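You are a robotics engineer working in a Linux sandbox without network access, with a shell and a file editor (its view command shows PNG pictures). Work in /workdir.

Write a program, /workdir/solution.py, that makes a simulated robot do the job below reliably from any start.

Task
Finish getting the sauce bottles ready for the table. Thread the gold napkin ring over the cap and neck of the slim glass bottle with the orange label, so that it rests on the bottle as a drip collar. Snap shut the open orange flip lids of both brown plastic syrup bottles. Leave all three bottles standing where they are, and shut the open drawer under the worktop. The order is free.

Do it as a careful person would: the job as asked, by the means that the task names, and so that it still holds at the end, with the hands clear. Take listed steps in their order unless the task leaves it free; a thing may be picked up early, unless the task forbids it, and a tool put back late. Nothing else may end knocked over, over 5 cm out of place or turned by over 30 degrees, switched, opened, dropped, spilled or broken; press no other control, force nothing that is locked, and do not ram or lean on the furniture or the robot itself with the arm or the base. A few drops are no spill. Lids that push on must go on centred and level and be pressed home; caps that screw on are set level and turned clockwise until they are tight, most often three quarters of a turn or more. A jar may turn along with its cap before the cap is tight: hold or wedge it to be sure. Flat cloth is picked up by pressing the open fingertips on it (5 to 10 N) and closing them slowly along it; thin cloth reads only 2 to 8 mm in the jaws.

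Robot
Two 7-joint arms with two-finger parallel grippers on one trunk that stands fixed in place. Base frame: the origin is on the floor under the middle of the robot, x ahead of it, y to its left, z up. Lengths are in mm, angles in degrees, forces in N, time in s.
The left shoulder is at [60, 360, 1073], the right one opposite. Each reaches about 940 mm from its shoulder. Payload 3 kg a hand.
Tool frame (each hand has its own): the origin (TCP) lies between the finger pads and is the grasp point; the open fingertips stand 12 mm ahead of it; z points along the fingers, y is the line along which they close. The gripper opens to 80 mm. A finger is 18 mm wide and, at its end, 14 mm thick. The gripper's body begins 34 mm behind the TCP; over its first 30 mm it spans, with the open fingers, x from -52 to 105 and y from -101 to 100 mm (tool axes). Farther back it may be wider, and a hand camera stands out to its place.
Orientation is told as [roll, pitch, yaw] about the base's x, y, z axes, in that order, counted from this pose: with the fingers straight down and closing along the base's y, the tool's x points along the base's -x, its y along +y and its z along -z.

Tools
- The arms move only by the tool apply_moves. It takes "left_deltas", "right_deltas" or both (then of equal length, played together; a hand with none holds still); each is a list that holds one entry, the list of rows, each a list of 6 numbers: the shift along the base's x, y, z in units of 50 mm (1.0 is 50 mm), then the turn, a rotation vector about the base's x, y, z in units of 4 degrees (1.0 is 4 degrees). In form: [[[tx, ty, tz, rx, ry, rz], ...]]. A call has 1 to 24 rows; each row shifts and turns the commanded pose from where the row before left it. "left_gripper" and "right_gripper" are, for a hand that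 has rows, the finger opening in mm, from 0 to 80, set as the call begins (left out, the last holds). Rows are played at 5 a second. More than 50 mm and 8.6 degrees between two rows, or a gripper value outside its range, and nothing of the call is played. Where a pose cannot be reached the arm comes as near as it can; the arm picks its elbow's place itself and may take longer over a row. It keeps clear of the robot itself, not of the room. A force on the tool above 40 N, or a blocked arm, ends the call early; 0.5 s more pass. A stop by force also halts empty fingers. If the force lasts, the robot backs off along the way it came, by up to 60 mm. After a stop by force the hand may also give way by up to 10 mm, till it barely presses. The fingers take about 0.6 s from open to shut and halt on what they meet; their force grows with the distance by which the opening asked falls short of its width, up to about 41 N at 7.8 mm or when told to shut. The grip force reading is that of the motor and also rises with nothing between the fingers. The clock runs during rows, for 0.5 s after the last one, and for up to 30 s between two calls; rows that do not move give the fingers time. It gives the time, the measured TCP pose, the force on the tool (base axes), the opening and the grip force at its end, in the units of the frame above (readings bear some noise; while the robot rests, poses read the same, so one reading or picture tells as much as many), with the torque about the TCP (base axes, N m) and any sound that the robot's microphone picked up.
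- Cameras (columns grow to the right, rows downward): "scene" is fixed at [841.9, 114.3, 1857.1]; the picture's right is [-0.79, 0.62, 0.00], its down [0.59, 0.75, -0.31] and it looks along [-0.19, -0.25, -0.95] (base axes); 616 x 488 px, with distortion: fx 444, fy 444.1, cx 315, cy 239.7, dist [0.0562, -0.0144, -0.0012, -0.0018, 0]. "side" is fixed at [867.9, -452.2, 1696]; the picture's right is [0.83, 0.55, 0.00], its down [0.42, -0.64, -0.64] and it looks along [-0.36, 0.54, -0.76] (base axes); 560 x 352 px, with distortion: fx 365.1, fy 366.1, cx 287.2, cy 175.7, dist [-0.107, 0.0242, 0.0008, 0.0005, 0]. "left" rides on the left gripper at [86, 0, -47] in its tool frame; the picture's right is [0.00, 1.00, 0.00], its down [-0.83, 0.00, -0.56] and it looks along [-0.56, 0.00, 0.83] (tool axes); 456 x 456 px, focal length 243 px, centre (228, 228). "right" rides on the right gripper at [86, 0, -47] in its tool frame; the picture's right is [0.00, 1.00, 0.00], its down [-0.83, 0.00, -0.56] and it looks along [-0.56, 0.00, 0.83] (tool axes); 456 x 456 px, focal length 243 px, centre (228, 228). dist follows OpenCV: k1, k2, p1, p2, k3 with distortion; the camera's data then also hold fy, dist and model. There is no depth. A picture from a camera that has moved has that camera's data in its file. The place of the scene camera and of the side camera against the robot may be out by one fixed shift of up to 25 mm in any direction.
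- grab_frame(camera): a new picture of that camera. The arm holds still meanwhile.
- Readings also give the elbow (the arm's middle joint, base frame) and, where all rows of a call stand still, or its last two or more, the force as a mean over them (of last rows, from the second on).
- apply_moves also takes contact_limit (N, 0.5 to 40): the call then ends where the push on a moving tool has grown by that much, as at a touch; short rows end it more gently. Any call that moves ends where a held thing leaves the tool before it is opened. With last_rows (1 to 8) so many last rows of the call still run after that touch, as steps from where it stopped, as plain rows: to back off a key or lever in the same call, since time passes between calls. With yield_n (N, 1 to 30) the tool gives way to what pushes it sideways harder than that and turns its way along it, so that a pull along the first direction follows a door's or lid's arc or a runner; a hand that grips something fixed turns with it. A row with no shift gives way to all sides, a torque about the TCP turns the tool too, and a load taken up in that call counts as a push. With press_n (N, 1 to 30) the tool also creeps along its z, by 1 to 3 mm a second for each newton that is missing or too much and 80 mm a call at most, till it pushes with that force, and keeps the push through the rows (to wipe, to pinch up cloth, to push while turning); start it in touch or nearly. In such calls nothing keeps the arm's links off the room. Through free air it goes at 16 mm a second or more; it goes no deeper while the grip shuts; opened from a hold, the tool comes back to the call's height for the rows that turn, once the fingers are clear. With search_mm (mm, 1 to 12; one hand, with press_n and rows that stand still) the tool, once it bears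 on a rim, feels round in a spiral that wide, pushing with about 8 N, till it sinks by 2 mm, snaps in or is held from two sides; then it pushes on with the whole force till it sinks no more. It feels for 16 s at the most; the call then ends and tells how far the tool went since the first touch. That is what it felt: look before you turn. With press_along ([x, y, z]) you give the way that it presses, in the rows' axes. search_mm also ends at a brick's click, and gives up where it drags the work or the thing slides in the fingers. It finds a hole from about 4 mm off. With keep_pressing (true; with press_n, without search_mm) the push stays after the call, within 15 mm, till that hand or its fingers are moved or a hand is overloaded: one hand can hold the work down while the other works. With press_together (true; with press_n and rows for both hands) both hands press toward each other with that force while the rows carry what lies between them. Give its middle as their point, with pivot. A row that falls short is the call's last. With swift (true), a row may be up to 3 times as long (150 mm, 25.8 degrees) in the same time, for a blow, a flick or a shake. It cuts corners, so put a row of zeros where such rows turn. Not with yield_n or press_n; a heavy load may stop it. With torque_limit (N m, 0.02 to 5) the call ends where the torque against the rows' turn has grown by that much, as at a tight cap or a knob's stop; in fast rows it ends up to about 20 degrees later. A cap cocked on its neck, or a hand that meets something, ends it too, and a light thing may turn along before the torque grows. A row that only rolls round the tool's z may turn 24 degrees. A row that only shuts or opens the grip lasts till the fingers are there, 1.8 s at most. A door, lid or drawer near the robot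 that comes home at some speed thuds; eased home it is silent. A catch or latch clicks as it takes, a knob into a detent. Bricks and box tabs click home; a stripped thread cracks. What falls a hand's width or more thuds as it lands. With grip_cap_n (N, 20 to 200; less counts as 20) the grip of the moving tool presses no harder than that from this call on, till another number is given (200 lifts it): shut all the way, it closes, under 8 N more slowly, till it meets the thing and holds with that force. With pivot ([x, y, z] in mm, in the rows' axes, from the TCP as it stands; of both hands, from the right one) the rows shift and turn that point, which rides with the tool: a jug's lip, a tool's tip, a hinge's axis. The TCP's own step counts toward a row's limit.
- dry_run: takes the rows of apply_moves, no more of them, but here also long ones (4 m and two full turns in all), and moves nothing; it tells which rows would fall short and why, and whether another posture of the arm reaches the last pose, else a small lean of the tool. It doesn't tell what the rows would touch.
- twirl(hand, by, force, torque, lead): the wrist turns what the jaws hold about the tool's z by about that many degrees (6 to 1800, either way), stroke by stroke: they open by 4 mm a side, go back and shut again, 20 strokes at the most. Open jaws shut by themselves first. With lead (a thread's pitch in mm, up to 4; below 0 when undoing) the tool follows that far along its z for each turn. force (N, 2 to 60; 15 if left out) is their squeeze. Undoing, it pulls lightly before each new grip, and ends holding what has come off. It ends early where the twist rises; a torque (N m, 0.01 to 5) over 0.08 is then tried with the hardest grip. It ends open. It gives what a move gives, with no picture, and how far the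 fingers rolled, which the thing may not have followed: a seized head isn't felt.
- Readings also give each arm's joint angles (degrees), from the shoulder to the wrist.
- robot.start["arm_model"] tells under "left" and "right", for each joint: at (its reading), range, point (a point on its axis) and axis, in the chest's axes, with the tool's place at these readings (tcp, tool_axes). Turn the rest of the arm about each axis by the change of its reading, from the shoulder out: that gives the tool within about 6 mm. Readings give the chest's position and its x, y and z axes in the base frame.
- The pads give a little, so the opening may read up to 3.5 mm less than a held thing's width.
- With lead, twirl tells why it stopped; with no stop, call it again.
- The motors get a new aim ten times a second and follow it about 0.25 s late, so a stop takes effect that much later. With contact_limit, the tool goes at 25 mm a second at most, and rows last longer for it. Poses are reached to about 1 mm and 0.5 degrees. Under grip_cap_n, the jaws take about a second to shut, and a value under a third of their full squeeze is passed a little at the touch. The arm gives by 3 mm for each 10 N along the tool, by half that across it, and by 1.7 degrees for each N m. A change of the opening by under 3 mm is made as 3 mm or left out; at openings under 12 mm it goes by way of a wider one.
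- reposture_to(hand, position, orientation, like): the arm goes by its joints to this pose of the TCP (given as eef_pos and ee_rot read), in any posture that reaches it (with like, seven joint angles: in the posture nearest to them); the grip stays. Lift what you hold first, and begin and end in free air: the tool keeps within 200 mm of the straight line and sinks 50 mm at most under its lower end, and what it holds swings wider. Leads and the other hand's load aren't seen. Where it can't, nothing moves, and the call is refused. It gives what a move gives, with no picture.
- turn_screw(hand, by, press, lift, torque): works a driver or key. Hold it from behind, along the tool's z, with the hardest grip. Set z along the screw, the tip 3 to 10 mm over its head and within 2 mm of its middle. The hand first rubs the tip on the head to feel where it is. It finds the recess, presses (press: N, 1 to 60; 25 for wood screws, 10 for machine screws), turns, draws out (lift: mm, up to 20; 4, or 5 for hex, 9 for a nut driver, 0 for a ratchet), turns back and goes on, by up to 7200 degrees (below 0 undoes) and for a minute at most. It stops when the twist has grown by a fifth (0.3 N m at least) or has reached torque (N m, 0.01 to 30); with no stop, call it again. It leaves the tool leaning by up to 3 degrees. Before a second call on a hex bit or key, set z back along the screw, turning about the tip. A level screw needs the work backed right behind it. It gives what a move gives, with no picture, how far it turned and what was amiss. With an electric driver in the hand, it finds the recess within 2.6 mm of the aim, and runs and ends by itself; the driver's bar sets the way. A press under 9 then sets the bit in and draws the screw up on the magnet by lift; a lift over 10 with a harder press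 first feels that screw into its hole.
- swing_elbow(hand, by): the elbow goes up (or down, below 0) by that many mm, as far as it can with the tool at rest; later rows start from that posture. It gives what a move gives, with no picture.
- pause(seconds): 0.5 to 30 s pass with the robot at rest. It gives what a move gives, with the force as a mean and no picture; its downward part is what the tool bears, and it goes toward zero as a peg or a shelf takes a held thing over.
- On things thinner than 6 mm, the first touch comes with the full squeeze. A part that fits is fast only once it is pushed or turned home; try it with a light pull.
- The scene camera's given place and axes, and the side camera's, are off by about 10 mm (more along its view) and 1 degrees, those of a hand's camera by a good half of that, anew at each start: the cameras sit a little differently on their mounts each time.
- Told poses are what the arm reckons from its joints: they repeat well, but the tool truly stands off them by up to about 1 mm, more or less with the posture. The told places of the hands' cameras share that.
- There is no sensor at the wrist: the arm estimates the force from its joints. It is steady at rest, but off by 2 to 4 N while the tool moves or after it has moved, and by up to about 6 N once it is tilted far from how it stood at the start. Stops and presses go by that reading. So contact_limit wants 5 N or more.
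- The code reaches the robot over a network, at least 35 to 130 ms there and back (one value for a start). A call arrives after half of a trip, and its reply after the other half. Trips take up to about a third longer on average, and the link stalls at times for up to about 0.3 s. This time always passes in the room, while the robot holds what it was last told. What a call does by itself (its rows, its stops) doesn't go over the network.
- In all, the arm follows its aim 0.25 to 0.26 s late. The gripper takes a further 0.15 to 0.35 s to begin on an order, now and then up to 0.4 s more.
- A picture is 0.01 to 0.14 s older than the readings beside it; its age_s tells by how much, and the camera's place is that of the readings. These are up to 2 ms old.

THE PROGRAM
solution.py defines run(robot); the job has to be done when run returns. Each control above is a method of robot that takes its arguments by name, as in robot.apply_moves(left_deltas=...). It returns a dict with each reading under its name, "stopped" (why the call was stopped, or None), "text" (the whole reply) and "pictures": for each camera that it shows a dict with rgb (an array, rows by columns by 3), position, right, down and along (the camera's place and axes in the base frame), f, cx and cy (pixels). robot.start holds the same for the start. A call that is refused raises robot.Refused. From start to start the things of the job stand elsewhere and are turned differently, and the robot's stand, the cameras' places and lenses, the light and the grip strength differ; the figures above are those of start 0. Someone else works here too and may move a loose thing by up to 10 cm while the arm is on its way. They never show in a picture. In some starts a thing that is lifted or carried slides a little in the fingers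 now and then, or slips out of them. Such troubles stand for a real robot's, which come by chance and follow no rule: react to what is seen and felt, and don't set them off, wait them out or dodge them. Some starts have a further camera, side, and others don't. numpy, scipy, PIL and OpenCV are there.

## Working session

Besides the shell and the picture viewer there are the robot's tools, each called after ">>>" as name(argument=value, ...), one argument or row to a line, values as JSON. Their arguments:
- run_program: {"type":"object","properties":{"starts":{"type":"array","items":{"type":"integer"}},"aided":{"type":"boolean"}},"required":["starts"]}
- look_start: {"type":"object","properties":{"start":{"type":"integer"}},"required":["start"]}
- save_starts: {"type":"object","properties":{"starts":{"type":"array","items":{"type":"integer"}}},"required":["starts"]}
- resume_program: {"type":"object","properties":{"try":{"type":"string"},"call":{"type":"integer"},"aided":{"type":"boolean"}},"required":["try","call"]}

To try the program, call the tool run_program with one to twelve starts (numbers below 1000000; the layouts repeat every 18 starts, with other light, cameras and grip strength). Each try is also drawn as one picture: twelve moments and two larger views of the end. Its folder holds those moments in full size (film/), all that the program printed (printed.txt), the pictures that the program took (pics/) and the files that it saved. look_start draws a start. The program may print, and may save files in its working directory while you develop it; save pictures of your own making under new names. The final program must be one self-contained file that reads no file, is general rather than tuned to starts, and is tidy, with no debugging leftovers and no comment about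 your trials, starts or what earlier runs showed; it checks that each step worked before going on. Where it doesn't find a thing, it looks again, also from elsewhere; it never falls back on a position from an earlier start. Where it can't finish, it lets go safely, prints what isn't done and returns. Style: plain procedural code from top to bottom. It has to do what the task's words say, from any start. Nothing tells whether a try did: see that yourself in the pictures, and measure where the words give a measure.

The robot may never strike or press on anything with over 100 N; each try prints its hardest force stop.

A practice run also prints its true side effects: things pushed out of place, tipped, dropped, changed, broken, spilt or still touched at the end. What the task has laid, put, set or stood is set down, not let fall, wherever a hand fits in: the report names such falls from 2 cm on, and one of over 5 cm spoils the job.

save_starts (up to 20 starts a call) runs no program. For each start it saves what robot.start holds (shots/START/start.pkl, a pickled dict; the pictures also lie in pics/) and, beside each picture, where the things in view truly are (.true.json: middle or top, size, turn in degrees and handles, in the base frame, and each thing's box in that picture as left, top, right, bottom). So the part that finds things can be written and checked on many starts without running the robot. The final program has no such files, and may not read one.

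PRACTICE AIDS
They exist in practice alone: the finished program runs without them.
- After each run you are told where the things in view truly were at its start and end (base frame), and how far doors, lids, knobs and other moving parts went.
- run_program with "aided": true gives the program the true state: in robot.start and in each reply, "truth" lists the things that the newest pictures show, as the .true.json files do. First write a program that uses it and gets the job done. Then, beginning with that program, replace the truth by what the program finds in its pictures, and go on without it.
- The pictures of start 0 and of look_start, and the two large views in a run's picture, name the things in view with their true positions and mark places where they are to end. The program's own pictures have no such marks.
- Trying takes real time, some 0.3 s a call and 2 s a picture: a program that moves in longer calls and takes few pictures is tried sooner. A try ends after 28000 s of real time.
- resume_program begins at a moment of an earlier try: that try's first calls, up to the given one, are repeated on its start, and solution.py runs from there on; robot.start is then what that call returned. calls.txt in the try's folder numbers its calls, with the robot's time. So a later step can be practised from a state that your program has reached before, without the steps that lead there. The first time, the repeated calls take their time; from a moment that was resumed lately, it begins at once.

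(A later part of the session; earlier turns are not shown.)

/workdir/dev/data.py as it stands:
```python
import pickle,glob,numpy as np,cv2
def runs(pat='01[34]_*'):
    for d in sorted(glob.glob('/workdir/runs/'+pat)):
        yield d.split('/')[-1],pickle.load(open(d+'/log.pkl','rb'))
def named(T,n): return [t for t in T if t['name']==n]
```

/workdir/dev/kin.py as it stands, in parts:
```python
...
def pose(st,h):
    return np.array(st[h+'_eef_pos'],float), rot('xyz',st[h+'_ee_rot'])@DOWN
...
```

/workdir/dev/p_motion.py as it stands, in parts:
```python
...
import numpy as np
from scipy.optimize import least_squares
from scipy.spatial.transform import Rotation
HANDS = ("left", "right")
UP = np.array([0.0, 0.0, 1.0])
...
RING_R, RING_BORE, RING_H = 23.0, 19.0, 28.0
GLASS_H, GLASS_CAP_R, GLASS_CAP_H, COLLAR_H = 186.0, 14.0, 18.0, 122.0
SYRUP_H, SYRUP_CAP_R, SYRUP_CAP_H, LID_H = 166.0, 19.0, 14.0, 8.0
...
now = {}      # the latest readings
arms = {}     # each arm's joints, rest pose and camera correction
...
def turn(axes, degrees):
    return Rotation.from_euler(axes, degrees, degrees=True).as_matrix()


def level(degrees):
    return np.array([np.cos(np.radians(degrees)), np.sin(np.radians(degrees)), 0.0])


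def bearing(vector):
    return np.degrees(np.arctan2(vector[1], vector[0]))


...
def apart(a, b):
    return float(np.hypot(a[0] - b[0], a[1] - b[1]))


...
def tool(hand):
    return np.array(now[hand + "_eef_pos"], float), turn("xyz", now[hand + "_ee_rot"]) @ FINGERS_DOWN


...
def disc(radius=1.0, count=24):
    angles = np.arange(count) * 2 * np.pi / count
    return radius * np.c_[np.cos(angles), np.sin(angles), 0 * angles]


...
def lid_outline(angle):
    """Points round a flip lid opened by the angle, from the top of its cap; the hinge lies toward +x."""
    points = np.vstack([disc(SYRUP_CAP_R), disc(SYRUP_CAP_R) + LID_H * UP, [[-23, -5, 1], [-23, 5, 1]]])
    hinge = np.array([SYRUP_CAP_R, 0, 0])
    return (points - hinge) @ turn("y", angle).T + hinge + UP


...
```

View /tmp/v.png

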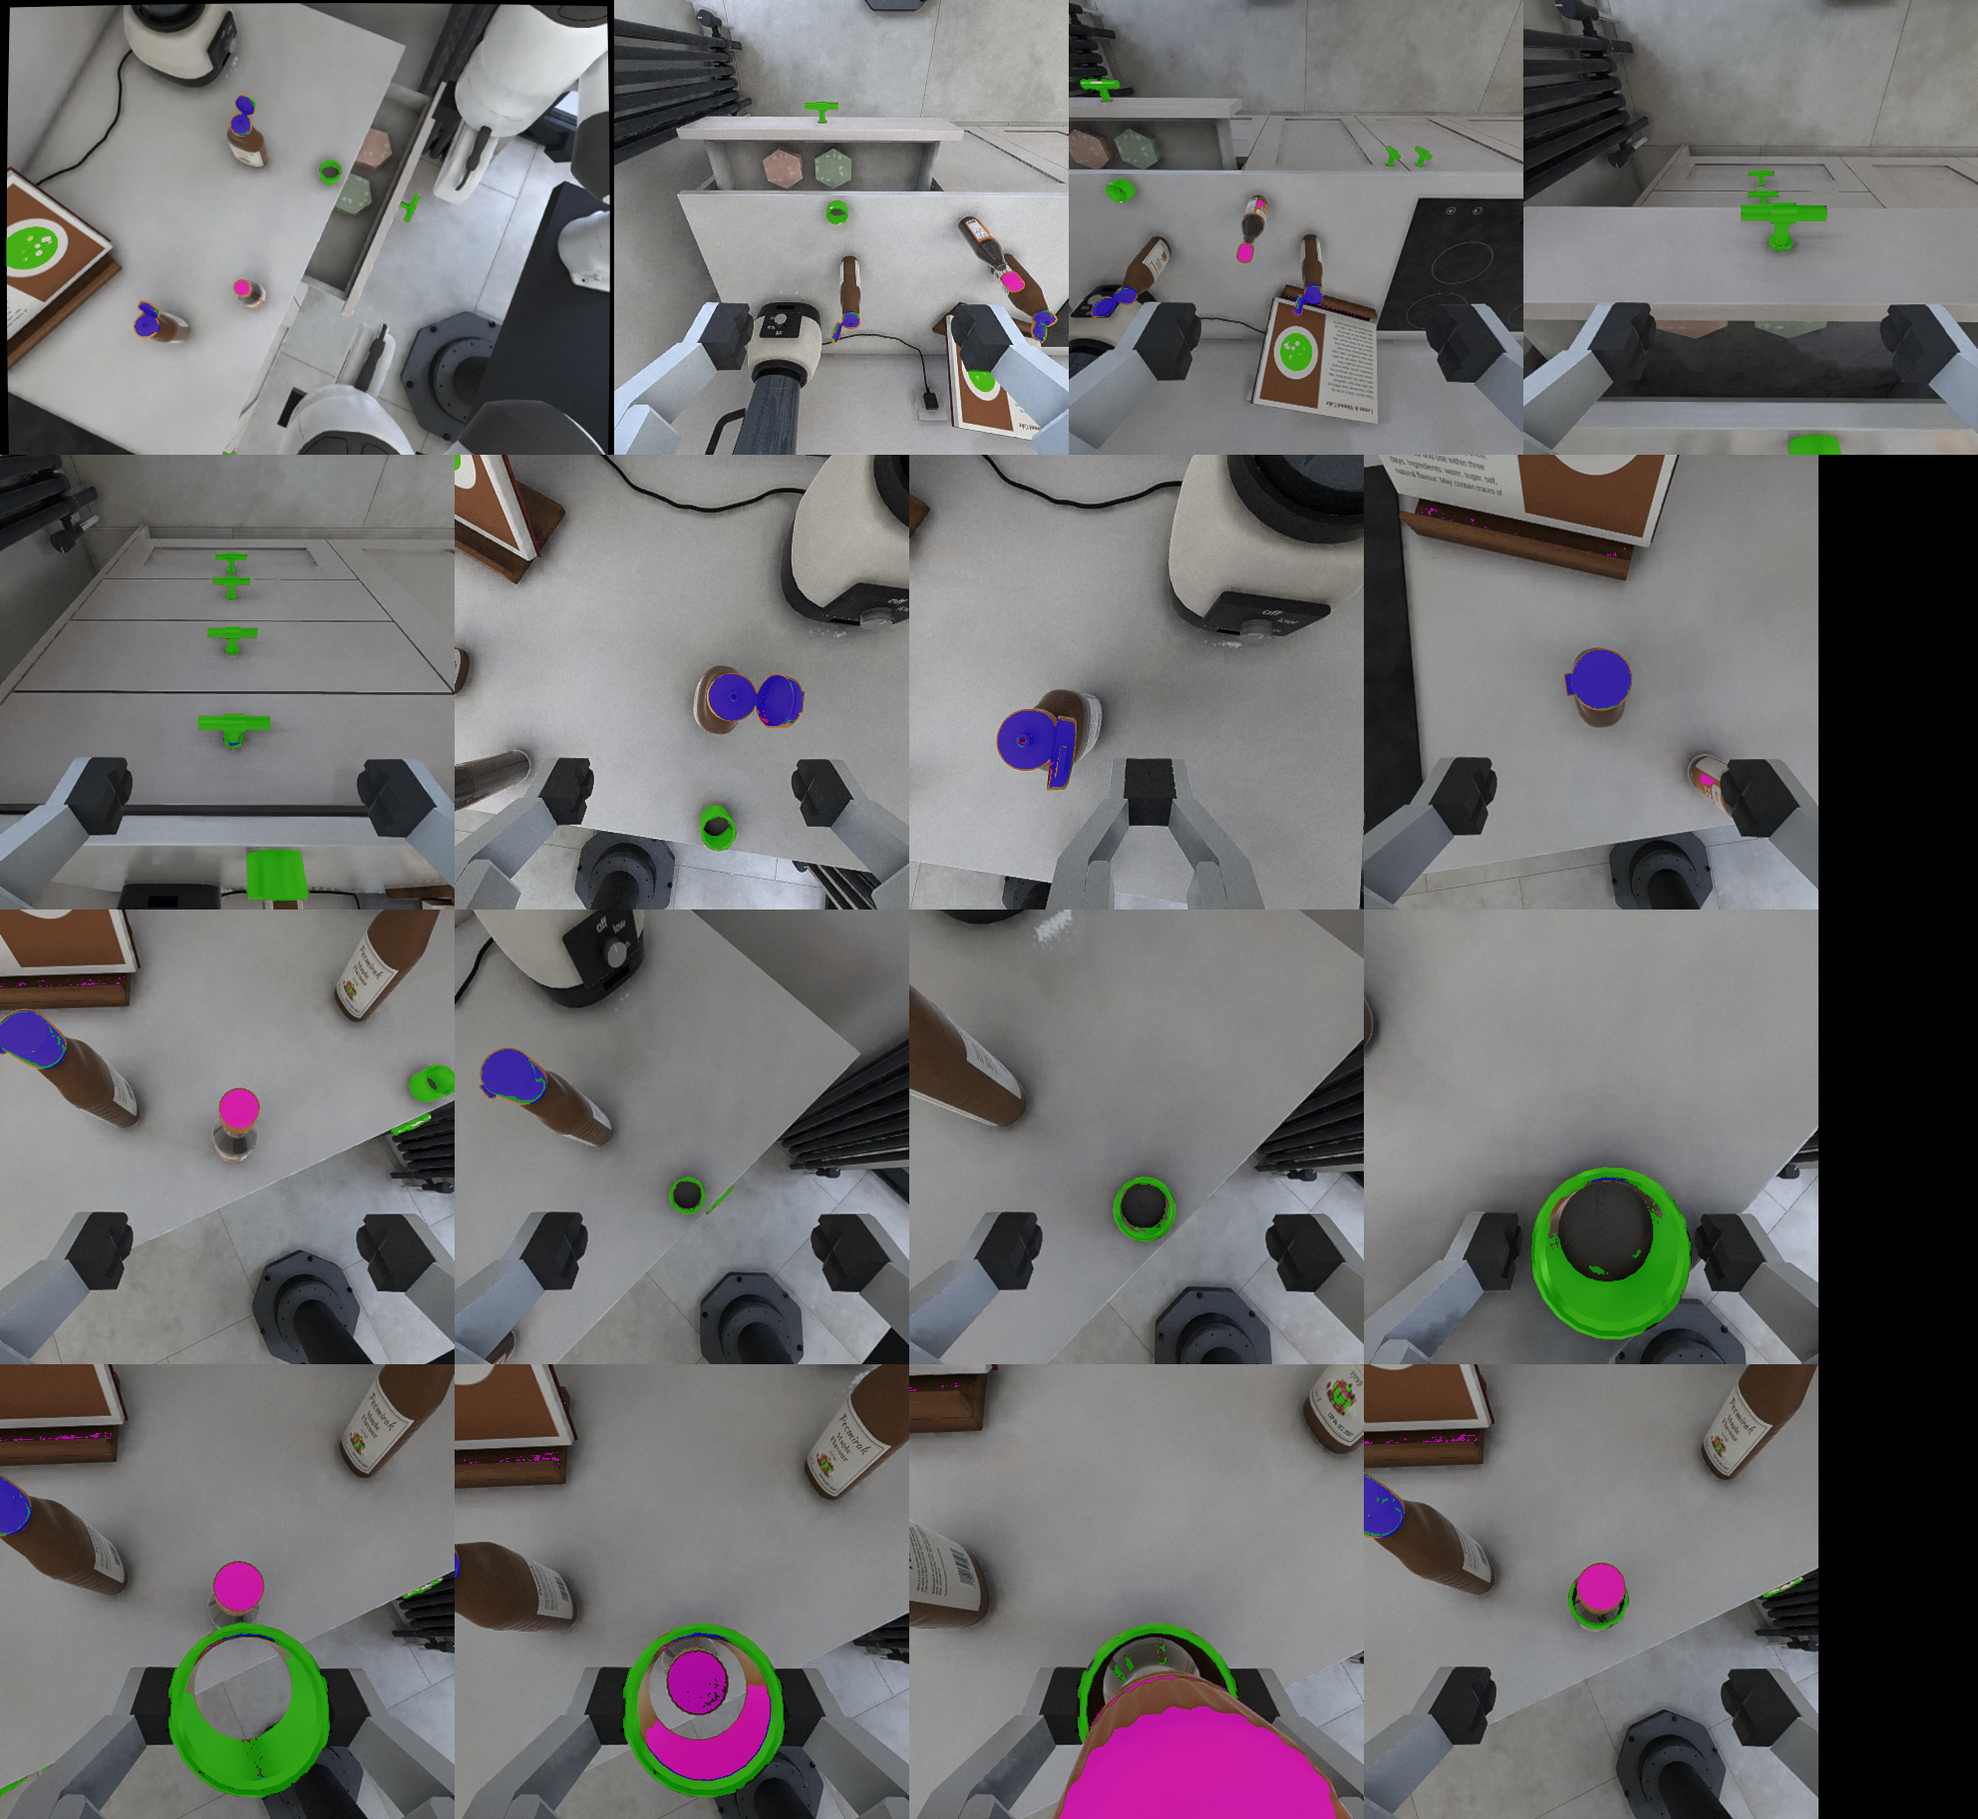

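```bash
cd /workdir/dev; cat > p_see.py <<'E'


# Least and most hue (degrees) and saturation, once the picture's colour cast is taken out.
COLOURS = dict(amber=((26.5, 0.71), (36.5, 1)), coral=((15, 0.65), (26, 1)), gold=((33, 0.3), (50, 0.8)))
GRAIN, WINDOW = 0.6, 240      # mm a pixel and pixels a side of the cut-out in which an outline is fitted
PAD_MIDDLE = np.array([4.0, 43.0, 0.0])     # of the dark part of an open finger as its camera sees it, in tool axes


def round_brush(size):
    return cv2.getStructuringElement(cv2.MORPH_ELLIPSE, (size, size))


def colour_masks(rgb):
    """Where the picture has each colour, out to where it has faded halfway into its surroundings."""
    greys = rgb[(rgb.min(2) > 50) & (rgb.max(2) < 250)]
    rgb = cv2.GaussianBlur(rgb, (0, 0), 0.8) / np.median(greys / greys.mean(1, keepdims=True), 0)
    hsv, warmth = cv2.cvtColor(rgb, cv2.COLOR_RGB2HSV), rgb[..., 0] - rgb[..., 2]
    warm = 2 * warmth > cv2.dilate(warmth, round_brush(9)) + cv2.erode(warmth, round_brush(9))
    masks, taken = {}, np.zeros(warm.shape, np.uint8)
    for colour, (low, high) in COLOURS.items():
        core = cv2.inRange(hsv, (*low, 35), (*high, 999)) & ~taken
        if colour != "gold":
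            core = cv2.morphologyEx(cv2.medianBlur(core, 3), cv2.MORPH_OPEN, round_brush(5))
            taken |= cv2.dilate(core, round_brush(7))
        grown = core | cv2.dilate(cv2.medianBlur(core, 3), round_brush(5)) * warm
        contours = cv2.findContours(grown, cv2.RETR_EXTERNAL, cv2.CHAIN_APPROX_SIMPLE)[0]
        masks[colour] = cv2.drawContours(np.zeros_like(core), contours, -1, 1, cv2.FILLED)
    return masks


def camera_shift(hand, picture, lens):
    """How far the hand's camera sits off its told place, in tool axes, from where it sees the open finger pads."""
    arm, (pos, rot) = arms[hand], tool(hand)
    if now[hand + "_gripper_width"] < 79:
        return arm["camera_shift"]
    arm["brightest"] = np.maximum(arm.get("brightest", 0), cv2.GaussianBlur(picture["rgb"].max(2), (0, 0), 1))
    dark = np.uint8(arm["brightest"] < 0.55 * np.median(arm["brightest"]))
    _, _, stats, middles = cv2.connectedComponentsWithStats(cv2.morphologyEx(dark, cv2.MORPH_OPEN, round_brush(7)))
    matrix = lens @ np.array([picture["right"], picture["down"], picture["along"]]) @ rot
    told = rot.T @ (picture["position"] - pos)
    origins, directions = [], []
    for side in (-1, 1):
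        pad = PAD_MIDDLE * (1, side, 1)
        x, y, depth = matrix @ (pad - told)
        nearest = np.argmin(np.linalg.norm(middles - (x / depth, y / depth), axis=1))
        origins.append(pad)
        directions.append(np.linalg.solve(matrix, [*middles[nearest], 1]))
        arm.setdefault("dbg", []).append((stats[nearest], middles[nearest], directions[-1], told, depth, lens[0, 0]))
    shift = crossing(origins, directions) - told
    if np.linalg.norm(shift) < 20:
        arm["camera_shift"] = shift
    return arm["camera_shift"]


def develop(camera, picture):
    """A picture as a view: the camera's true place, its projection, and the masks of the colours."""
    lens = np.array([[picture["f"], 0, picture["cx"]], [0, picture.get("fy", picture["f"]), picture["cy"]], [0, 0, 1]])
    rgb = cv2.undistort(picture["rgb"], lens, np.array(picture.get("dist", np.zeros(5))))
    origin = np.array(picture["position"], float)
    if camera in HANDS:
        origin += tool(camera)[1] @ camera_shift(camera, picture, lens)
    matrix = lens @ np.array([picture["right"], picture["down"], picture["along"]])
    return dict(colour_masks(np.float32(rgb)), camera=camera, origin=origin, matrix=matrix, focal=picture["f"])


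def unit(vector):
    return vector / np.linalg.norm(vector)


def crossing(origins, directions):
    """The point nearest to the lines."""
    across = [np.eye(3) - np.outer(unit(direction), unit(direction)) for direction in directions]
    return np.linalg.lstsq(np.vstack(across), np.hstack([a @ o for a, o in zip(across, origins)]), rcond=None)[0]


def at_height(origin, direction, height):
    return origin + direction * (height - origin[2]) / min(direction[2], -1e-6)


def blobs(view, colour):
    """The ray through each patch of the colour, and the angle that the patch spans."""
    mask = cv2.morphologyEx(view[colour], cv2.MORPH_CLOSE, round_brush(5))
    for contour in cv2.findContours(mask, cv2.RETR_EXTERNAL, cv2.CHAIN_APPROX_NONE)[0]:
        if cv2.contourArea(contour) > 20:
            rays = np.linalg.solve(view["matrix"], np.c_[contour[:, 0], np.ones(len(contour))].T).T
            rays /= np.linalg.norm(rays, axis=1)[:, None]
            yield unit(rays.mean(0)), 2 * np.linalg.norm(rays - rays.mean(0), axis=1).max()


def drum(radius, low, high):
    return np.vstack([disc(radius) + low * UP, disc(radius) + high * UP])


def syrup_shape(hinge, lid):
    """Cap, flip lid and tab as convex parts, from the top of the cap."""
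    points = lid_outline(np.clip(lid, 0, 150))
    return [part @ turn("z", hinge).T for part in (drum(SYRUP_CAP_R, -SYRUP_CAP_H, 0), points)]


def glass_shape():
    return [drum(GLASS_CAP_R, -GLASS_CAP_H, 0)]


def ring_shape():
    return [drum(RING_R, 1.5 - RING_H / 2, RING_H / 2 - 1.5)]


def lying_ring_shape(axis):
    return [ring_shape()[0] @ turn("yz", (90, axis)).T]


def handle_shape(inward):
    """A T-bar with its stem and rose, from the middle of the bar."""
    bar = drum(6, -32, 32) @ turn("xz", (90, inward)).T
    return [bar] + [part @ turn("yz", (90, inward)).T for part in (drum(5, 0, 28), drum(9, 25, 28))]


def fit(view, colour, shape, guess, starts=((),), slack=0):
    """Lay a shape's outline on the colour's edges near the guess, from the best of the starting angles.

    Its height may change if slack (mm) is given. Returns how well it matches (0 to 1), its place and its angles.
    """
    origin, distance = view["origin"], np.linalg.norm(guess - view["origin"])
    along = unit(guess - origin)
    right = unit(np.cross(along, view["matrix"][1]))
    lens = np.array([[distance / GRAIN, 0, WINDOW / 2], [0, distance / GRAIN, WINDOW / 2], [0, 0, 1]])
    matrix = lens @ np.array([right, np.cross(along, right), along])
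    mask = cv2.warpPerspective(cv2.GaussianBlur(np.float32(view[colour]), (0, 0), 0.6),
                               matrix @ np.linalg.inv(view["matrix"]), (WINDOW, WINDOW), borderMode=cv2.BORDER_REPLICATE)
    width = max(3, 2.5 * distance / view["focal"]) / GRAIN
    edges = mask - cv2.GaussianBlur(mask, (0, 0), width)

    def draw(pos, angles):
        image = np.zeros((WINDOW, WINDOW), np.uint8)
        for part in shape(*angles):
            pixels = (part + pos - origin) @ matrix.T
            hull = cv2.convexHull(np.int32(16 * pixels[:, :2] / np.maximum(pixels[:, 2:], 5)))
            cv2.fillConvexPoly(image, hull, 1, shift=4)
        return np.float32(image)

    def place(values):
        return at_height(origin, np.linalg.solve(matrix, [*values[:2], 1]), values[2])

    tries, margin = [], WINDOW // 2 - int(30 / GRAIN)
    for angles in starts:
        scores = cv2.filter2D(edges, -1, draw(guess, angles), borderType=cv2.BORDER_CONSTANT)
        _, score, _, corner = cv2.minMaxLoc(scores[margin:-margin, margin:-margin])
        tries.append((score, np.r_[np.add(corner, margin), guess[2], angles]))
    best = None
    for _, first in sorted(tries, key=lambda t: -t[0])[:3]:
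        steps = np.diag([3, 3, slack] + [10] * (len(first) - 3))
        steps = steps[steps.any(1)]

        def misfit(amounts):
            values = first + amounts @ steps
            return -np.vdot(edges, draw(place(values), values[3:]))

        simplex = np.vstack([np.zeros(len(steps)), np.eye(len(steps))])
        result = minimize(misfit, simplex[0], method="Nelder-Mead", options=dict(initial_simplex=simplex, xatol=0.03, fatol=1))
        if best is None or result.fun < best[0]:
            best = result.fun, first + result.x @ steps
    pos, angles = place(best[1]), best[1][3:]
    image = draw(pos, angles)
    return -best[0] / max(np.vdot(image, image - cv2.GaussianBlur(image, (0, 0), width)), 1), pos, angles
E
sed -i 's/^from scipy.optimize import least_squares/from scipy.optimize import minimize/' p_motion.py
cat > t_base.py <<'E'
from data import *
import time,sys
def say(*a):pass
def trace(*a):pass
exec(open('/workdir/dev/p_motion.py').read());exec(open('/workdir/dev/p_see.py').read())
np.set_printoptions(precision=1,suppress=True,linewidth=200)
START={}
def setstate(r):
    now.clear();now.update(r['state'])
def begin():
    for h in HANDS: arms[h]=dict(camera_shift=np.zeros(3))
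def true_things(T,inward):
    out=[]
    for t in T:
        if 'flip lid' in t['name']:
            left=level(inward+90);out.append(('syrup',np.array(t['pivot'])+19*left-UP,(bearing(-left),t['now'])))
        if t['name']=='lid': out.append(('glass',np.r_[t['centre'][:2],1096],()))
        if t['name']=='napkin ring': out.append(('ring',np.array(t['centre']),()))
        if t['name']=='top end drawer': out.append(('handle',np.array(t['handles'][0]),(inward,)))
    return out
def inward_of(L): return bearing(-np.array(named(L[0][2]['truth'],'top end drawer')[0]['axis']))
KIND=dict(syrup=('amber',syrup_shape),glass=('coral',glass_shape),ring=('gold',ring_shape),handle=('gold',handle_shape))
E
cat > t_cal.py <<'E'
exec(open('t_base.py').read())
out={}
for name,L in runs():
    begin();inward=inward_of(L);obs={h:[] for h in HANDS};t0=time.time()
    for i,(tag,cam,r) in enumerate(L):
        if cam not in HANDS: continue
        setstate(r);p=r['pictures'][cam];v=develop(cam,p);R=tool(cam)[1]
        v['origin']=np.array(p['position'],float)
        for kind,pos,ang in true_things(r['truth'],inward):
            if kind!=tag and not(tag=='held' and kind=='ring'): continue
            d=v['matrix']@(pos-v['origin'])
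            if d[2]<40 or abs(d[0]/d[2]-228)>165 or abs(d[1]/d[2]-228)>150: continue
            m,q,a=fit(v,*KIND[kind],pos,[ang],slack=3)
            obs[cam].append((i,tag,m,R.T@(pos-v['origin']),R.T@(q-v['origin']),a-np.array(ang)))
    out[name]=(obs,{h:arms[h]['dbg'] for h in HANDS})
    print(name,round(time.time()-t0),' '.join('%s%.2f'%(o[1][0],o[2]) for o in sorted(obs['left']+obs['right'],key=lambda o:o[0])))
pickle.dump(out,open('/tmp/cal.pkl','wb'))
E
python3 t_cal.py
```

```text
013_start11 1 h0.62 h0.65 h0.66 h0.65 s0.79 s0.72 s0.72 s0.82 s0.77 s0.74 s0.73 s0.83 r0.76 r0.80 r0.86 r0.85 h0.84 h0.85 h0.86 h0.85 h0.87 g0.87 h0.84 h0.46 r0.47
013_start13 1 h0.60 h0.63 h0.66 h0.66 s0.79 s0.33 s0.34 s0.82 s0.53 s0.38 s0.41 s0.83 r0.75 r0.81 r0.84 r0.31 h0.33 h0.84 h0.76 h0.86 h0.69 g0.88 h0.32 h0.44 r0.47
013_start2 1 h0.67 h0.66 h0.69 h0.70 s0.79 s0.72 s0.73 s0.82 s0.78 s0.77 s0.74 s0.82 r0.76 r0.82 r0.87 r0.90 h0.87 h0.88 h0.87 h0.88 h0.73 r0.37
013_start3 1 h0.64 h0.62 h0.64 h0.68 s0.74 s0.77 s0.69 s0.82 s0.76 s0.49 s0.81 s0.82 r0.78 r0.82 r0.87 r0.90 h0.88 h0.88 h0.88 h0.88 h0.86 g0.61 h0.88 h0.37 g0.94 r0.49
013_start5 1 h0.63 h0.64 h0.65 h0.67 s0.70 s0.77 s0.82 s0.82 s0.78 s0.69 s0.74 s0.82 r0.75 r0.80 r0.79 r0.76 h0.74 h0.74 h0.74 h0.77 h0.76 g0.87 h0.81 h0.47 r0.44
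013_start6 1 h0.70 h0.65 h0.67 h0.68 s0.79 s0.76 s0.76 s0.82 s0.59 s0.47 s0.53 s0.82 r0.76 r0.82 r0.87 r0.90 h0.89 h0.31 h0.75 h0.32 h0.88 g0.85 h0.88 h0.37 r0.44
013_start8 1 h0.62 h0.64 h0.65 h0.66 s0.79 s0.77 s0.77 s0.82 s0.79 s0.80 s0.82 s0.83 r0.75 r0.78 r0.79 r0.76 h0.74 h0.73 h0.76 h0.76 h0.80 g0.85 h0.81 h0.46 r0.46
014_start0 1 h0.64 h0.66 h0.69 s0.76 s0.74 s0.64 s0.82 s0.79 s0.61 s0.63 s0.83 g0.79 g0.86 r0.75 r0.81 r0.87 r0.89 h0.88 h0.88 h0.88 g0.86 h0.88 h0.43 r0.43
014_start1 1 h0.66 h0.64 h0.69 s0.79 s0.76 s0.67 s0.70 s0.77 s0.75 s0.75 s0.82 g0.78 g0.88 r0.69 r0.81 r0.86 r0.86 h0.84 h0.82 h0.84 g0.84 h0.85 h0.44 r0.45
014_start10 1 h0.65 h0.67 h0.68 s0.76 s0.76 s0.68 s0.83 s0.78 s0.78 s0.77 s0.83 g0.80 g0.88 r0.75 r0.82 r0.87 r0.90 h0.88 h0.87 h0.87 g0.85 h0.87 h0.44 r0.46
014_start12 1 h0.64 h0.67 h0.69 s0.80 s0.78 s0.75 s0.82 s0.78 s0.78 s0.82 s0.81 g0.82 g0.88 r0.76 r0.81 r0.85 r0.89 h0.87 h0.78 h0.83 g0.86 h0.80 h0.43 r0.45
014_start14 1 h0.62 h0.68 h0.70 s0.76 s0.74 s0.74 s0.82 s0.76 s0.77 s0.76 s0.82 g0.75 g0.87 r0.75 r0.81 r0.86 r0.89 h0.87 h0.87 h0.87 g0.83 h0.87 h0.15 r0.45
014_start15 1 h0.62 h0.66 h0.68 s0.77 s0.63 s0.77 s0.82 s0.74 s0.76 s0.81 s0.82 g0.81 g0.88 r0.75 r0.81 r0.85 r0.88 h0.87 h0.87 h0.87 g0.84 h0.86 h0.39 r0.47
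014_start16 1 h0.62 h0.69 h0.69 s0.78 s0.78 s0.74 s0.82 s0.79 s0.76 s0.76 s0.68 g0.80 g0.88 r0.76 r0.81 r0.45 r0.76 r0.76 r0.80 r0.84 r0.69 h0.67 h0.65 h0.69 g0.87 h0.67 h0.46 r0.47
014_start17 1 h0.63 h0.69 h0.69 s0.79 s0.50 s0.56 s0.83 s0.77 s0.71 s0.56 s0.83 g0.82 g0.88 r0.76 r0.81 r0.86 r0.90 h0.87 h0.87 h0.88 g0.85 h0.88 h0.43 r0.46
014_start4 2 h0.62 h0.66 h0.59 s0.75 s0.75 s0.79 s0.82 s0.50 s0.76 s0.48 s0.82 g0.80 g0.88 r0.76 r0.82 r0.77 r0.76 r0.82 r0.88 r0.90 h0.89 h0.89 h0.88 g0.86 h0.89 h0.36 r0.42
014_start7 1 h0.63 h0.67 h0.67 s0.79 s0.75 s0.78 s0.81 s0.79 s0.78 s0.80 s0.82 g0.83 g0.87 r0.75 r0.81 r0.83 r0.83 h0.82 h0.83 h0.85 g0.87 h0.84 h0.47 r0.48
014_start9 1 h0.65 h0.70 h0.69 s0.77 s0.76 s0.79 s0.82 s0.78 s0.40 s0.43 s0.81 g0.81 g0.88 r0.69 r0.81 r0.84 r0.70 h0.67 h0.67 h0.70 g0.87 h0.67 h0.44 r0.45
```

```bash
cd /workdir/dev; cat >> t_base.py <<'E'
def px(v,P):
    d=(np.atleast_2d(P)-v['origin'])@v['matrix'].T;return d[:,:2]/d[:,2:]
def tile(p,v,colour,parts,pos,text,size=300):
    lens = np.array([[p["f"], 0, p["cx"]], [0, p.get("fy", p["f"]), p["cy"]], [0, 0, 1]])
    rgb = cv2.undistort(p["rgb"], lens, np.array(p.get("dist", np.zeros(5))))
    c=px(v,pos)[0];half=max(25,60*v['focal']/((pos-v['origin'])@unit(v['matrix'][2])));k=size/2/half
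    A=np.array([[k,0,size/2-k*c[0]],[0,k,size/2-k*c[1]]])
    im=cv2.warpAffine(rgb[:,:,::-1].copy(),A,(size,size),flags=cv2.INTER_CUBIC)
    m=cv2.warpAffine(v[colour]*255,A,(size,size))>127
    cv2.drawContours(im,cv2.findContours(np.uint8(m),cv2.RETR_LIST,cv2.CHAIN_APPROX_NONE)[0],-1,(255,0,0),1)
    for part in parts: cv2.polylines(im,[cv2.convexHull(np.int32(16*(px(v,part+pos)@A[:,:2].T+A[:,2])))],True,(0,255,0),1,cv2.LINE_AA,4)
    cv2.putText(im,text,(3,14),0,.45,(0,0,255),1,cv2.LINE_AA);return im
def sheet(ims,n=6,path='/tmp/v.png'):
    ims=list(ims)
    while len(ims)%n: ims.append(np.zeros_like(ims[0]))
    cv2.imwrite(path,np.vstack([np.hstack(ims[i:i+n]) for i in range(0,len(ims),n)]))
E
cat > t_low.py <<'E'
exec(open('t_base.py').read())
ims=[]
for name,L in runs():
    begin();inward=inward_of(L)
    for i,(tag,cam,r) in enumerate(L[:-3]):
        if cam not in HANDS: continue
        setstate(r);p=r['pictures'][cam];v=develop(cam,p)
        for kind,pos,ang in true_things(r['truth'],inward):
            if kind!=tag and not(tag=='held' and kind=='ring'): continue
            d=v['matrix']@(pos-v['origin'])
            if d[2]<40 or abs(d[0]/d[2]-228)>165 or abs(d[1]/d[2]-228)>150: continue
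            m,q,a=fit(v,*KIND[kind],pos,[ang],slack=3)
            if m<0.6 or (kind=='handle' and i==5 and name[-1]=='7'): ims.append(tile(p,v,KIND[kind][0],KIND[kind][1](*a),q,'%s %d %.2f'%(name[4:],i,m)))
print(len(ims));sheet(ims[:24])
E
python3 t_low.py
```

```text
2
```

View /tmp/v.png

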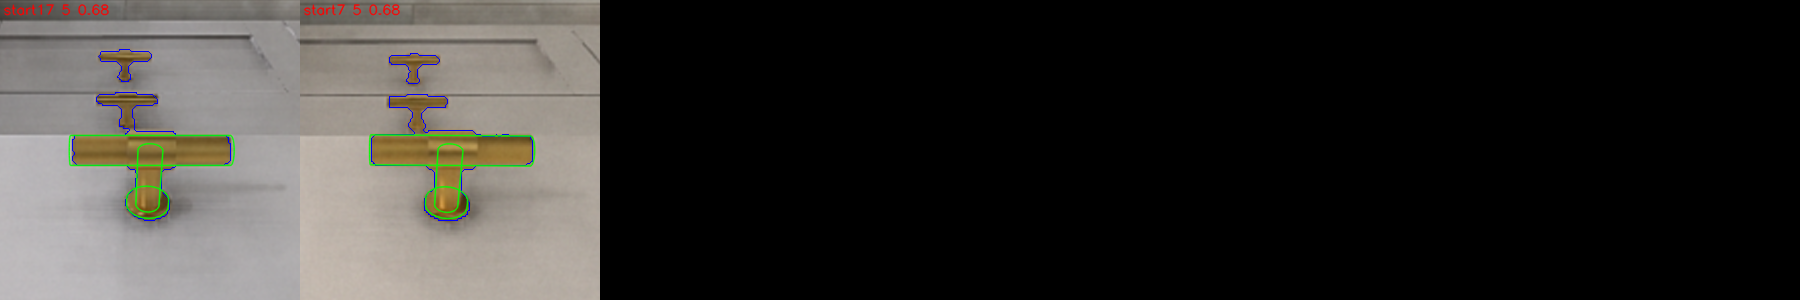

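```bash
cd /workdir/dev; cat > t_cal.py <<'E'
exec(open('t_base.py').read())
from scipy.optimize import least_squares
rows=[]
for name,L in runs():
    begin();inward=inward_of(L);obs={h:[] for h in HANDS}
    for i,(tag,cam,r) in enumerate(L[:-3]):
        if cam not in HANDS: continue
        setstate(r);p=r['pictures'][cam];v=develop(cam,p);R=tool(cam)[1];told=np.array(p['position'],float)
        for kind,pos,ang in true_things(r['truth'],inward):
            d=v['matrix']@(pos-v['origin'])
            if d[2]<40 or d[2]>420 or abs(d[0]/d[2]-228)>190 or abs(d[1]/d[2]-228)>190: continue
            m,q,a=fit(v,*KIND[kind],pos,[ang],slack=3)
            if m>0.66 and np.linalg.norm(q-pos)<15: obs[cam].append((kind,R.T@(pos-told),R.T@(q-v['origin'])))
    for h in HANDS:
        if len(obs[h])<6: continue
        A=np.array([o[1] for o in obs[h]]);B=np.array([o[2] for o in obs[h]]);U=B/np.linalg.norm(B,axis=1)[:,None]
        def res(x):
            e=Rotation.from_rotvec(np.radians(x[3:])).apply(A-x[:3])-B;al=(e*U).sum(1)
            return np.r_[(e-al[:,None]*U).ravel(),al*40/np.linalg.norm(B,axis=1),x[3:]*0.5]
        s=least_squares(res,np.zeros(6),loss='soft_l1');x=s.x
        dbg=arms[h]['dbg'][-2:];told=dbg[0][3];Rm=Rotation.from_rotvec(np.radians(x[3:]))
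        pad=crossing([told+x[:3]]*1+[(told+x[:3])*(1,-1,1)],[Rm.inv().apply(dbg[1][2]),Rm.inv().apply(dbg[0][2])*(1,-1,1)])
        # effective shift near the fingers
        P=np.array([0,0,30.])-told;eff=P-Rm.apply(P-x[:3])
        rows.append((eff,told,dbg))
        print(name[4:],h[0],len(A),'shift',x[:3],'rot',x[3:],'rms %.2f'%np.sqrt((s.fun**2).mean()),'eff',eff,'pads',arms[h]['camera_shift'],'area',[round(d[0][4]*(np.linalg.norm(PAD_MIDDLE*(1,s_,1)-told-arms[h]['camera_shift'])/d[5])**2) for d,s_ in zip(dbg,(-1,1))])
def r2(P):
    return np.hstack([crossing([P*(1,-1,1),P],[d[0][2],d[1][2]])-told-eff for eff,told,d in rows])
s=least_squares(r2,PAD_MIDDLE,loss='soft_l1');print(s.x,s.fun.reshape(-1,3).mean(0),s.fun.reshape(-1,3).std(0),np.abs(s.fun.reshape(-1,3)).max(0))
E
python3 t_cal.py
```

```text
start11 l 31 shift [ 2.2 -3.8  5.6] rot [ 0.2 -0.  -0.5] rms 0.82 eff [ 2.2 -4.4  5.6] pads [ 2.2 -4.9  5.5] area [477, 555]
start13 l 29 shift [ 12.   -4.1 -15.9] rot [-0.7 -0.1  0.3] rms 0.66 eff [ 12.2  -4.7 -15.8] pads [ 10.6  -2.5 -14.5] area [380, 426]
start2 l 19 shift [-5.8  3.2 -3.8] rot [ 0.2  0.2 -0.3] rms 0.59 eff [-6.  3. -4.] pads [-7.2  3.2 -3.5] area [478, 433]
start3 l 7 shift [  4.5   4.  -12.4] rot [ 0.3 -0.1 -0.6] rms 0.51 eff [  4.7   3.5 -12.3] pads [ 3.3  2.9 -8.9] area [425, 380]
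start3 r 22 shift [-2.   6.5  4.9] rot [-0.4 -0.5 -0.4] rms 0.59 eff [-1.3  5.4  5.6] pads [-2.9  5.2  6.1] area [575, 480]
start5 l 28 shift [ 6.3  2.7 -1.9] rot [ 0.1  0.8 -0.3] rms 0.93 eff [ 5.2  2.3 -3.2] pads [ 2.5  1.5 -2.4] area [452, 443]
start6 l 19 shift [  3.4  -3.7 -15.7] rot [-0.3 -0.2  0.2] rms 0.40 eff [  3.6  -3.9 -15.5] pads [  3.1  -3.4 -14. ] area [366, 425]
start6 r 7 shift [ 1.2 -1.2  5.7] rot [ 0.6 -0.2 -0.9] rms 0.93 eff [ 1.4 -1.7  6. ] pads [-0.2 -1.7  8. ] area [519, 549]
start8 l 6 shift [ 3.1  7.8 -5.2] rot [-0.6  0.4 -0. ] rms 0.33 eff [ 2.6  6.9 -5.8] pads [ 0.3  5.8 -3.1] area [488, 405]
start8 r 25 shift [-5.2 -1.3  5.1] rot [-0.2 -0.1  0.5] rms 0.81 eff [-5.  -0.9  5.2] pads [-6.7 -1.2  6.5] area [493, 538]
start0 l 21 shift [ 4.3 -6.8 -5.9] rot [-0.1 -0.  -0.2] rms 0.69 eff [ 4.3 -7.2 -5.9] pads [ 3.5 -7.  -4.9] area [389, 479]
start1 l 11 shift [ 2.3 -0.8 -7. ] rot [-0.   0.2 -0.5] rms 0.40 eff [ 2.  -1.6 -7.3] pads [ 0.2 -2.2 -4.8] area [410, 439]
start1 r 20 shift [ 4.  -0.8  1.8] rot [-0.  -0.1  0.5] rms 0.59 eff [ 4.1 -0.   1.9] pads [2.9 1.4 2. ] area [479, 469]
start10 l 10 shift [ 5.3  0.6 -5.4] rot [-0.4 -0.2  0.3] rms 0.78 eff [ 5.5  0.5 -5.1] pads [ 4.5  0.5 -3.1] area [435, 427]
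start10 r 19 shift [-2.   3.2 -1. ] rot [-0.  -0.3 -0.7] rms 0.86 eff [-1.5  2.2 -0.5] pads [-2.6  1.2  0.3] area [467, 465]
start12 l 23 shift [ 2.  -3.6  0.7] rot [0.5 0.1 0.8] rms 0.73 eff [ 1.8 -1.8  0.5] pads [-0.1 -1.7  1.7] area [474, 489]
start14 l 20 shift [-13.2  -5.1   6.8] rot [-0.4  0.8  0.2] rms 0.99 eff [-14.1  -5.3   5.9] pads [-14.7  -5.4   7. ] area [471, 610]
start14 r 8 shift [-3.6 -3.  -2.3] rot [-0.1 -0.1 -0.1] rms 0.54 eff [-3.4 -3.3 -2.1] pads [-4.3 -3.5 -0.7] area [428, 505]
start15 l 9 shift [-2.3 -2.2 -1.4] rot [ 0.4 -0.2 -0.1] rms 0.67 eff [-2.  -1.7 -1.1] pads [-3.3 -1.9  0.5] area [462, 477]
start15 r 22 shift [-5.2 -5.1 -5.1] rot [-0.  -0.4  0.1] rms 0.68 eff [-4.6 -4.9 -4.6] pads [-6.4 -3.2 -2.9] area [410, 476]
start16 l 8 shift [ 8.  -0.5 -7.2] rot [-0.3 -0.2  0.4] rms 0.87 eff [ 8.3 -0.4 -6.8] pads [ 6.8 -1.4 -5.2] area [420, 441]
start16 r 25 shift [ 0.2  0.1 11.2] rot [0.5 0.3 0.2] rms 0.75 eff [-0.1  0.9 10.7] pads [-1.7  1.5 11. ] area [590, 563]
start17 l 22 shift [ 6.4  5.6 -3.6] rot [-0.5  0.2 -0.2] rms 0.67 eff [ 6.1  4.5 -3.9] pads [ 5.8  4.9 -3.2] area [462, 410]
start17 r 6 shift [ 2.9 -1.9 -9. ] rot [ 1.  -0.1  0. ] rms 0.54 eff [ 3.  -0.4 -8.9] pads [ 1.3 -0.2 -6.7] area [415, 419]
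start4 l 28 shift [  8.3  -0.4 -10.6] rot [-0.5 -0.3 -0.1] rms 0.69 eff [  8.8  -1.4 -10.1] pads [ 8.  -1.7 -9.6] area [403, 427]
start4 r 7 shift [ 4.  -0.6  5.4] rot [ 0.2 -0.6  0.5] rms 0.94 eff [4.7 0.5 6.4] pads [ 3.7 -0.1  6.5] area [526, 520]
start7 l 24 shift [-0.8 -3.7  3.4] rot [ 0.5  0.6 -0.1] rms 0.80 eff [-1.6 -3.2  2.5] pads [-2.  -2.1  3.3] area [474, 516]
start7 r 7 shift [ 7.8 -0.1  5.8] rot [ 0.2  0.4 -0.3] rms 0.42 eff [ 7.3 -0.3  5.2] pads [ 5.4 -1.4  7.2] area [519, 549]
start9 l 7 shift [  7.9   8.2 -11.5] rot [-0.2  0.3 -0.6] rms 0.61 eff [  7.5   7.1 -12. ] pads [ 6.2  5.4 -8.9] area [445, 359]
start9 r 21 shift [ 0.  -0.   9.2] rot [-0.5 -0.5 -0.2] rms 0.79 eff [ 0.6 -0.9 10. ] pads [-1.7 -0.  10.8] area [564, 576]
[ 2.2 44.6  0.6] [ 0. -0.  0.] [0.6 0.8 0.8] [1.4 2.1 1.7]
```

```bash
cd /workdir/dev; python3 - <<'E'
s=open('p_see.py').read()
a=s.index('def camera_shift');b=s.index('def unit(')
s=s[:a]+'''def camera_model(picture):
    """The lens matrix and the camera's axes, as rows."""
    lens = np.array([[picture["f"], 0, picture["cx"]], [0, picture.get("fy", picture["f"]), picture["cy"]], [0, 0, 1]])
    return lens, np.array([picture["right"], picture["down"], picture["along"]])


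def camera_shift(hand, pictures):
    """How far a hand's camera sits off its told place, in its own axes, from where it sees the open finger pads.

    The pads are what stays dark before every background; the last picture is of the hand's present pose.
    """
    brightest = cv2.GaussianBlur(np.max([picture["rgb"].max(2) for picture in pictures], 0), (0, 0), 1)
    dark = cv2.morphologyEx(np.uint8(brightest < 0.55 * np.median(brightest)), cv2.MORPH_OPEN, round_brush(7))
    _, _, stats, middles = cv2.connectedComponentsWithStats(dark)
    (lens, axes), (pos, rot) = camera_model(pictures[-1]), tool(hand)
    pads = [axes @ (pos + rot @ (PAD_MIDDLE * (1, side, 1)) - pictures[-1]["position"]) for side in (-1, 1)]
    found = [np.argmin(np.linalg.norm(middles - (lens @ pad / pad[2])[:2], axis=1)) for pad in pads]
    shift = crossing(pads, [np.linalg.solve(lens, [*middles[index], 1]) for index in found])
    areas = stats[found, cv2.CC_STAT_AREA] * (np.linalg.norm(pads - shift, axis=1) / lens[0, 0]) ** 2
    return shift if np.linalg.norm(shift) < 35 and all(310 < area < 690 for area in areas) else None


def develop(camera, picture):
    """A picture as a view: the camera's true place, its projection, and the masks of the colours."""
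    lens, axes = camera_model(picture)
    rgb = cv2.undistort(picture["rgb"], lens, np.array(picture.get("dist", np.zeros(5))))
    origin = np.array(picture["position"]) + (arms[camera]["camera_shift"] @ axes if camera in HANDS else 0)
    return dict(colour_masks(np.float32(rgb)), camera=camera, origin=origin, matrix=lens @ axes, focal=picture["f"])


'''+s[b:]
s=s.replace('np.array([4.0, 43.0, 0.0])','np.array([2.2, 44.6, 0.6])')
s+='''

def sightings(view, colour, shape, expected, starts=((),), reach=150):
    """Fits of the shape where it is expected and at each patch of its colour within reach, the best first."""
    guesses = [expected]
    for ray, span in blobs(view, colour):
        place = at_height(view["origin"], ray, expected[2])
        if 12 < apart(place, expected) < reach and 18 < span * np.linalg.norm(place - view["origin"]) < 110:
            guesses.append(place)
    return sorted((fit(view, colour, shape, guess, starts) for guess in guesses), key=lambda f: -f[0])


def spots(views, colour, least, most):
    """Places where patches of the colour, least to most mm wide, line up in several views; the surest first."""
    patches = [(index, ray, span) for index, view in enumerate(views) for ray, span in blobs(view, colour)]
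    if not patches:
        return []
    owners, rays, spans = map(np.array, zip(*patches))
    origins = np.array([views[index]["origin"] for index in owners])
    leeway = np.array([16 if views[index]["camera"] in HANDS else 35 for index in owners])
    groups = []
    for pair in map(list, itertools.combinations(range(len(rays)), 2)):
        if owners[pair[0]] != owners[pair[1]] and rays[pair[0]] @ rays[pair[1]] < 0.98:
            offsets = crossing(origins[pair], rays[pair]) - origins
            sizes = spans * np.einsum("ij,ij->i", offsets, rays)
            misses = np.linalg.norm(np.cross(offsets, rays), axis=1) / leeway
            groups.append((pair, np.exp(-misses ** 2 / 2) * (misses < 2) * (sizes > least) * (sizes < most)))
    places, free = [], np.ones(len(rays))
    while groups := [(pair, votes * free) for pair, votes in groups if (votes * free)[pair].all()]:
        votes = max(groups, key=lambda group: group[1].sum())[1]
        members, weights = np.flatnonzero(votes), (votes / leeway)[votes > 0]
        places.append((crossing(origins[members], rays[members], weights), [views[i] for i in set(owners[members])]))
        free[members] = 0
    return places
'''
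s=s.replace('''def crossing(origins, directions):
    """The point nearest to the lines."""
    across = [np.eye(3) - np.outer(unit(direction), unit(direction)) for direction in directions]
''','''def crossing(origins, directions, weights=None):
    """The point nearest to the lines."""
    weights = np.ones(len(origins)) if weights is None else weights
    across = [weight * (np.eye(3) - np.outer(unit(d), unit(d))) for d, weight in zip(directions, weights)]
''')
open('p_see.py','w').write(s)
m=open('p_motion.py').read()
if 'import itertools' not in m: open('p_motion.py','w').write('import itertools\n\n'+m)
E
cat >> t_base.py <<'E'
def calib(L):
    begin()
    for h in HANDS:
        E=[(r) for t,c,r in L if c==h and r['state'][h+'_gripper_width']>79][:4]
        setstate(E[-1]);s=camera_shift(h,[r['pictures'][h] for r in E])
        if s is None: print('no calib',h)
        else: arms[h]['camera_shift']=s
def all_truth(L):
    out={}
    for t,c,r in L[:4]:
        if t=='start':
            for k,p,a in true_things(r['truth'],inward_of(L)): out[(k,tuple(p.round()))]=(k,p,a)
    return list(out.values())
E
cat > t_sv.py <<'E'
exec(open('t_base.py').read())
for name,L in runs():
    calib(L);t0=time.time();T=all_truth(L)
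    views=[develop(c,r['pictures'][c]) for t,c,r in L if t=='start' and c!='side']
    line=name[9:]
    for colour,lo,hi in(('amber',25,100),('coral',15,50),('gold',25,90)):
        line+=' |'
        for pos,vs in spots(views,colour,lo,hi):
            k,p,a=min(T,key=lambda t:np.linalg.norm(t[1]-pos));e=pos-p
            line+=' %s%d%s'%(k[0],len(vs),e.round().astype(int).tolist()) if np.linalg.norm(e)<45 else ' ?%d%s'%(len(vs),pos.round().astype(int).tolist())
    print(line.replace(', ',','),round(time.time()-t0,1))
E
python3 t_sv.py
```

```text
no calib right
11 | s2[7,-15,7] s2[8,-9,11] | g2[-6,-6,-3] | h3[-2,9,21] r2[-3,-8,13] 0.1
no calib right
13 | s3[12,-9,10] | g2[20,4,-18] | r3[1,3,3] ?2[550,138,760] 0.1
2 | s2[-13,-6,25] s2[-7,-25,34] | g2[-19,0,6] | h3[-1,6,14] ?2[442,564,970] ?2[598,886,1070] 0.1
3 | s3[-17,-3,13] s2[11,-12,-8] | ?3[935,-18,1088] | h3[5,1,9] r3[-3,0,5] ?2[626,433,795] 0.1
5 | s3[2,-8,5] s2[3,-8,3] | ?2[457,412,958] | h3[-7,7,4] r2[-7,2,-6] 0.1
6 | s3[2,-11,3] s3[7,-1,-14] | g3[0,1,-14] | r3[4,4,-7] ?2[490,-320,762] 0.1
8 | s3[5,1,-12] s2[-1,-12,3] | ?2[943,-95,902] | ?3[1064,203,1051] r3[-1,3,1] ?2[619,497,831] h2[8,5,10] 0.1
0 | s3[4,-12,1] s2[-1,-5,-10] | g3[1,-1,-14] | r3[4,2,-10] h2[2,-3,-3] ?2[1056,151,1060] 0.1
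1 | s3[-15,-8,11] s2[-13,-12,9] | ?3[883,67,1078] | r3[-2,-1,2] h3[3,1,10] ?3[1069,151,1051] ?2[609,436,837] 0.1
10 | s3[-14,-11,14] s3[13,-2,-12] | | r3[-9,1,10] ?3[1058,152,1063] ?2[607,371,857] h2[2,7,29] 0.1
12 | ?3[840,-163,1101] s2[-26,-20,17] | g2[-10,-2,-14] | r3[-9,-8,4] h3[1,-6,1] ?2[652,469,857] ?2[1081,191,1069] 0.1
14 | s3[-4,-13,5] s3[0,-11,5] | g3[-1,2,-11] | h3[1,2,3] r3[-3,1,-1] ?3[1077,151,1056] ?2[633,398,772] 0.1
15 | s2[8,-17,1] s2[2,-8,-2] | g3[1,-3,-9] | ?2[626,474,816] r2[9,-7,-20] h2[11,-3,16] 0.1
16 | s3[1,-2,-11] s2[-10,-9,16] | g2[5,9,-19] | r3[6,-4,-12] ?2[470,-252,749] 0.1
17 | s3[17,-12,-7] s3[23,-11,-18] | g3[4,-1,-16] | r3[5,-2,-9] h2[10,-7,-23] ?2[1066,123,1077] 0.1
4 | s3[11,-4,-13] s2[7,-12,4] | g2[14,3,-20] | r3[8,-1,-4] ?2[640,418,783] h2[14,-1,-25] 0.1
7 | s2[34,-17,-21] s2[30,-11,-5] | ?2[958,84,1057] | r3[-6,-1,7] ?3[1061,150,1054] ?2[498,-263,900] 0.1
9 | s3[-6,-6,5] s3[-6,-11,11] | g2[15,16,-21] | h3[10,3,-13] r3[-3,4,5] 0.1
```

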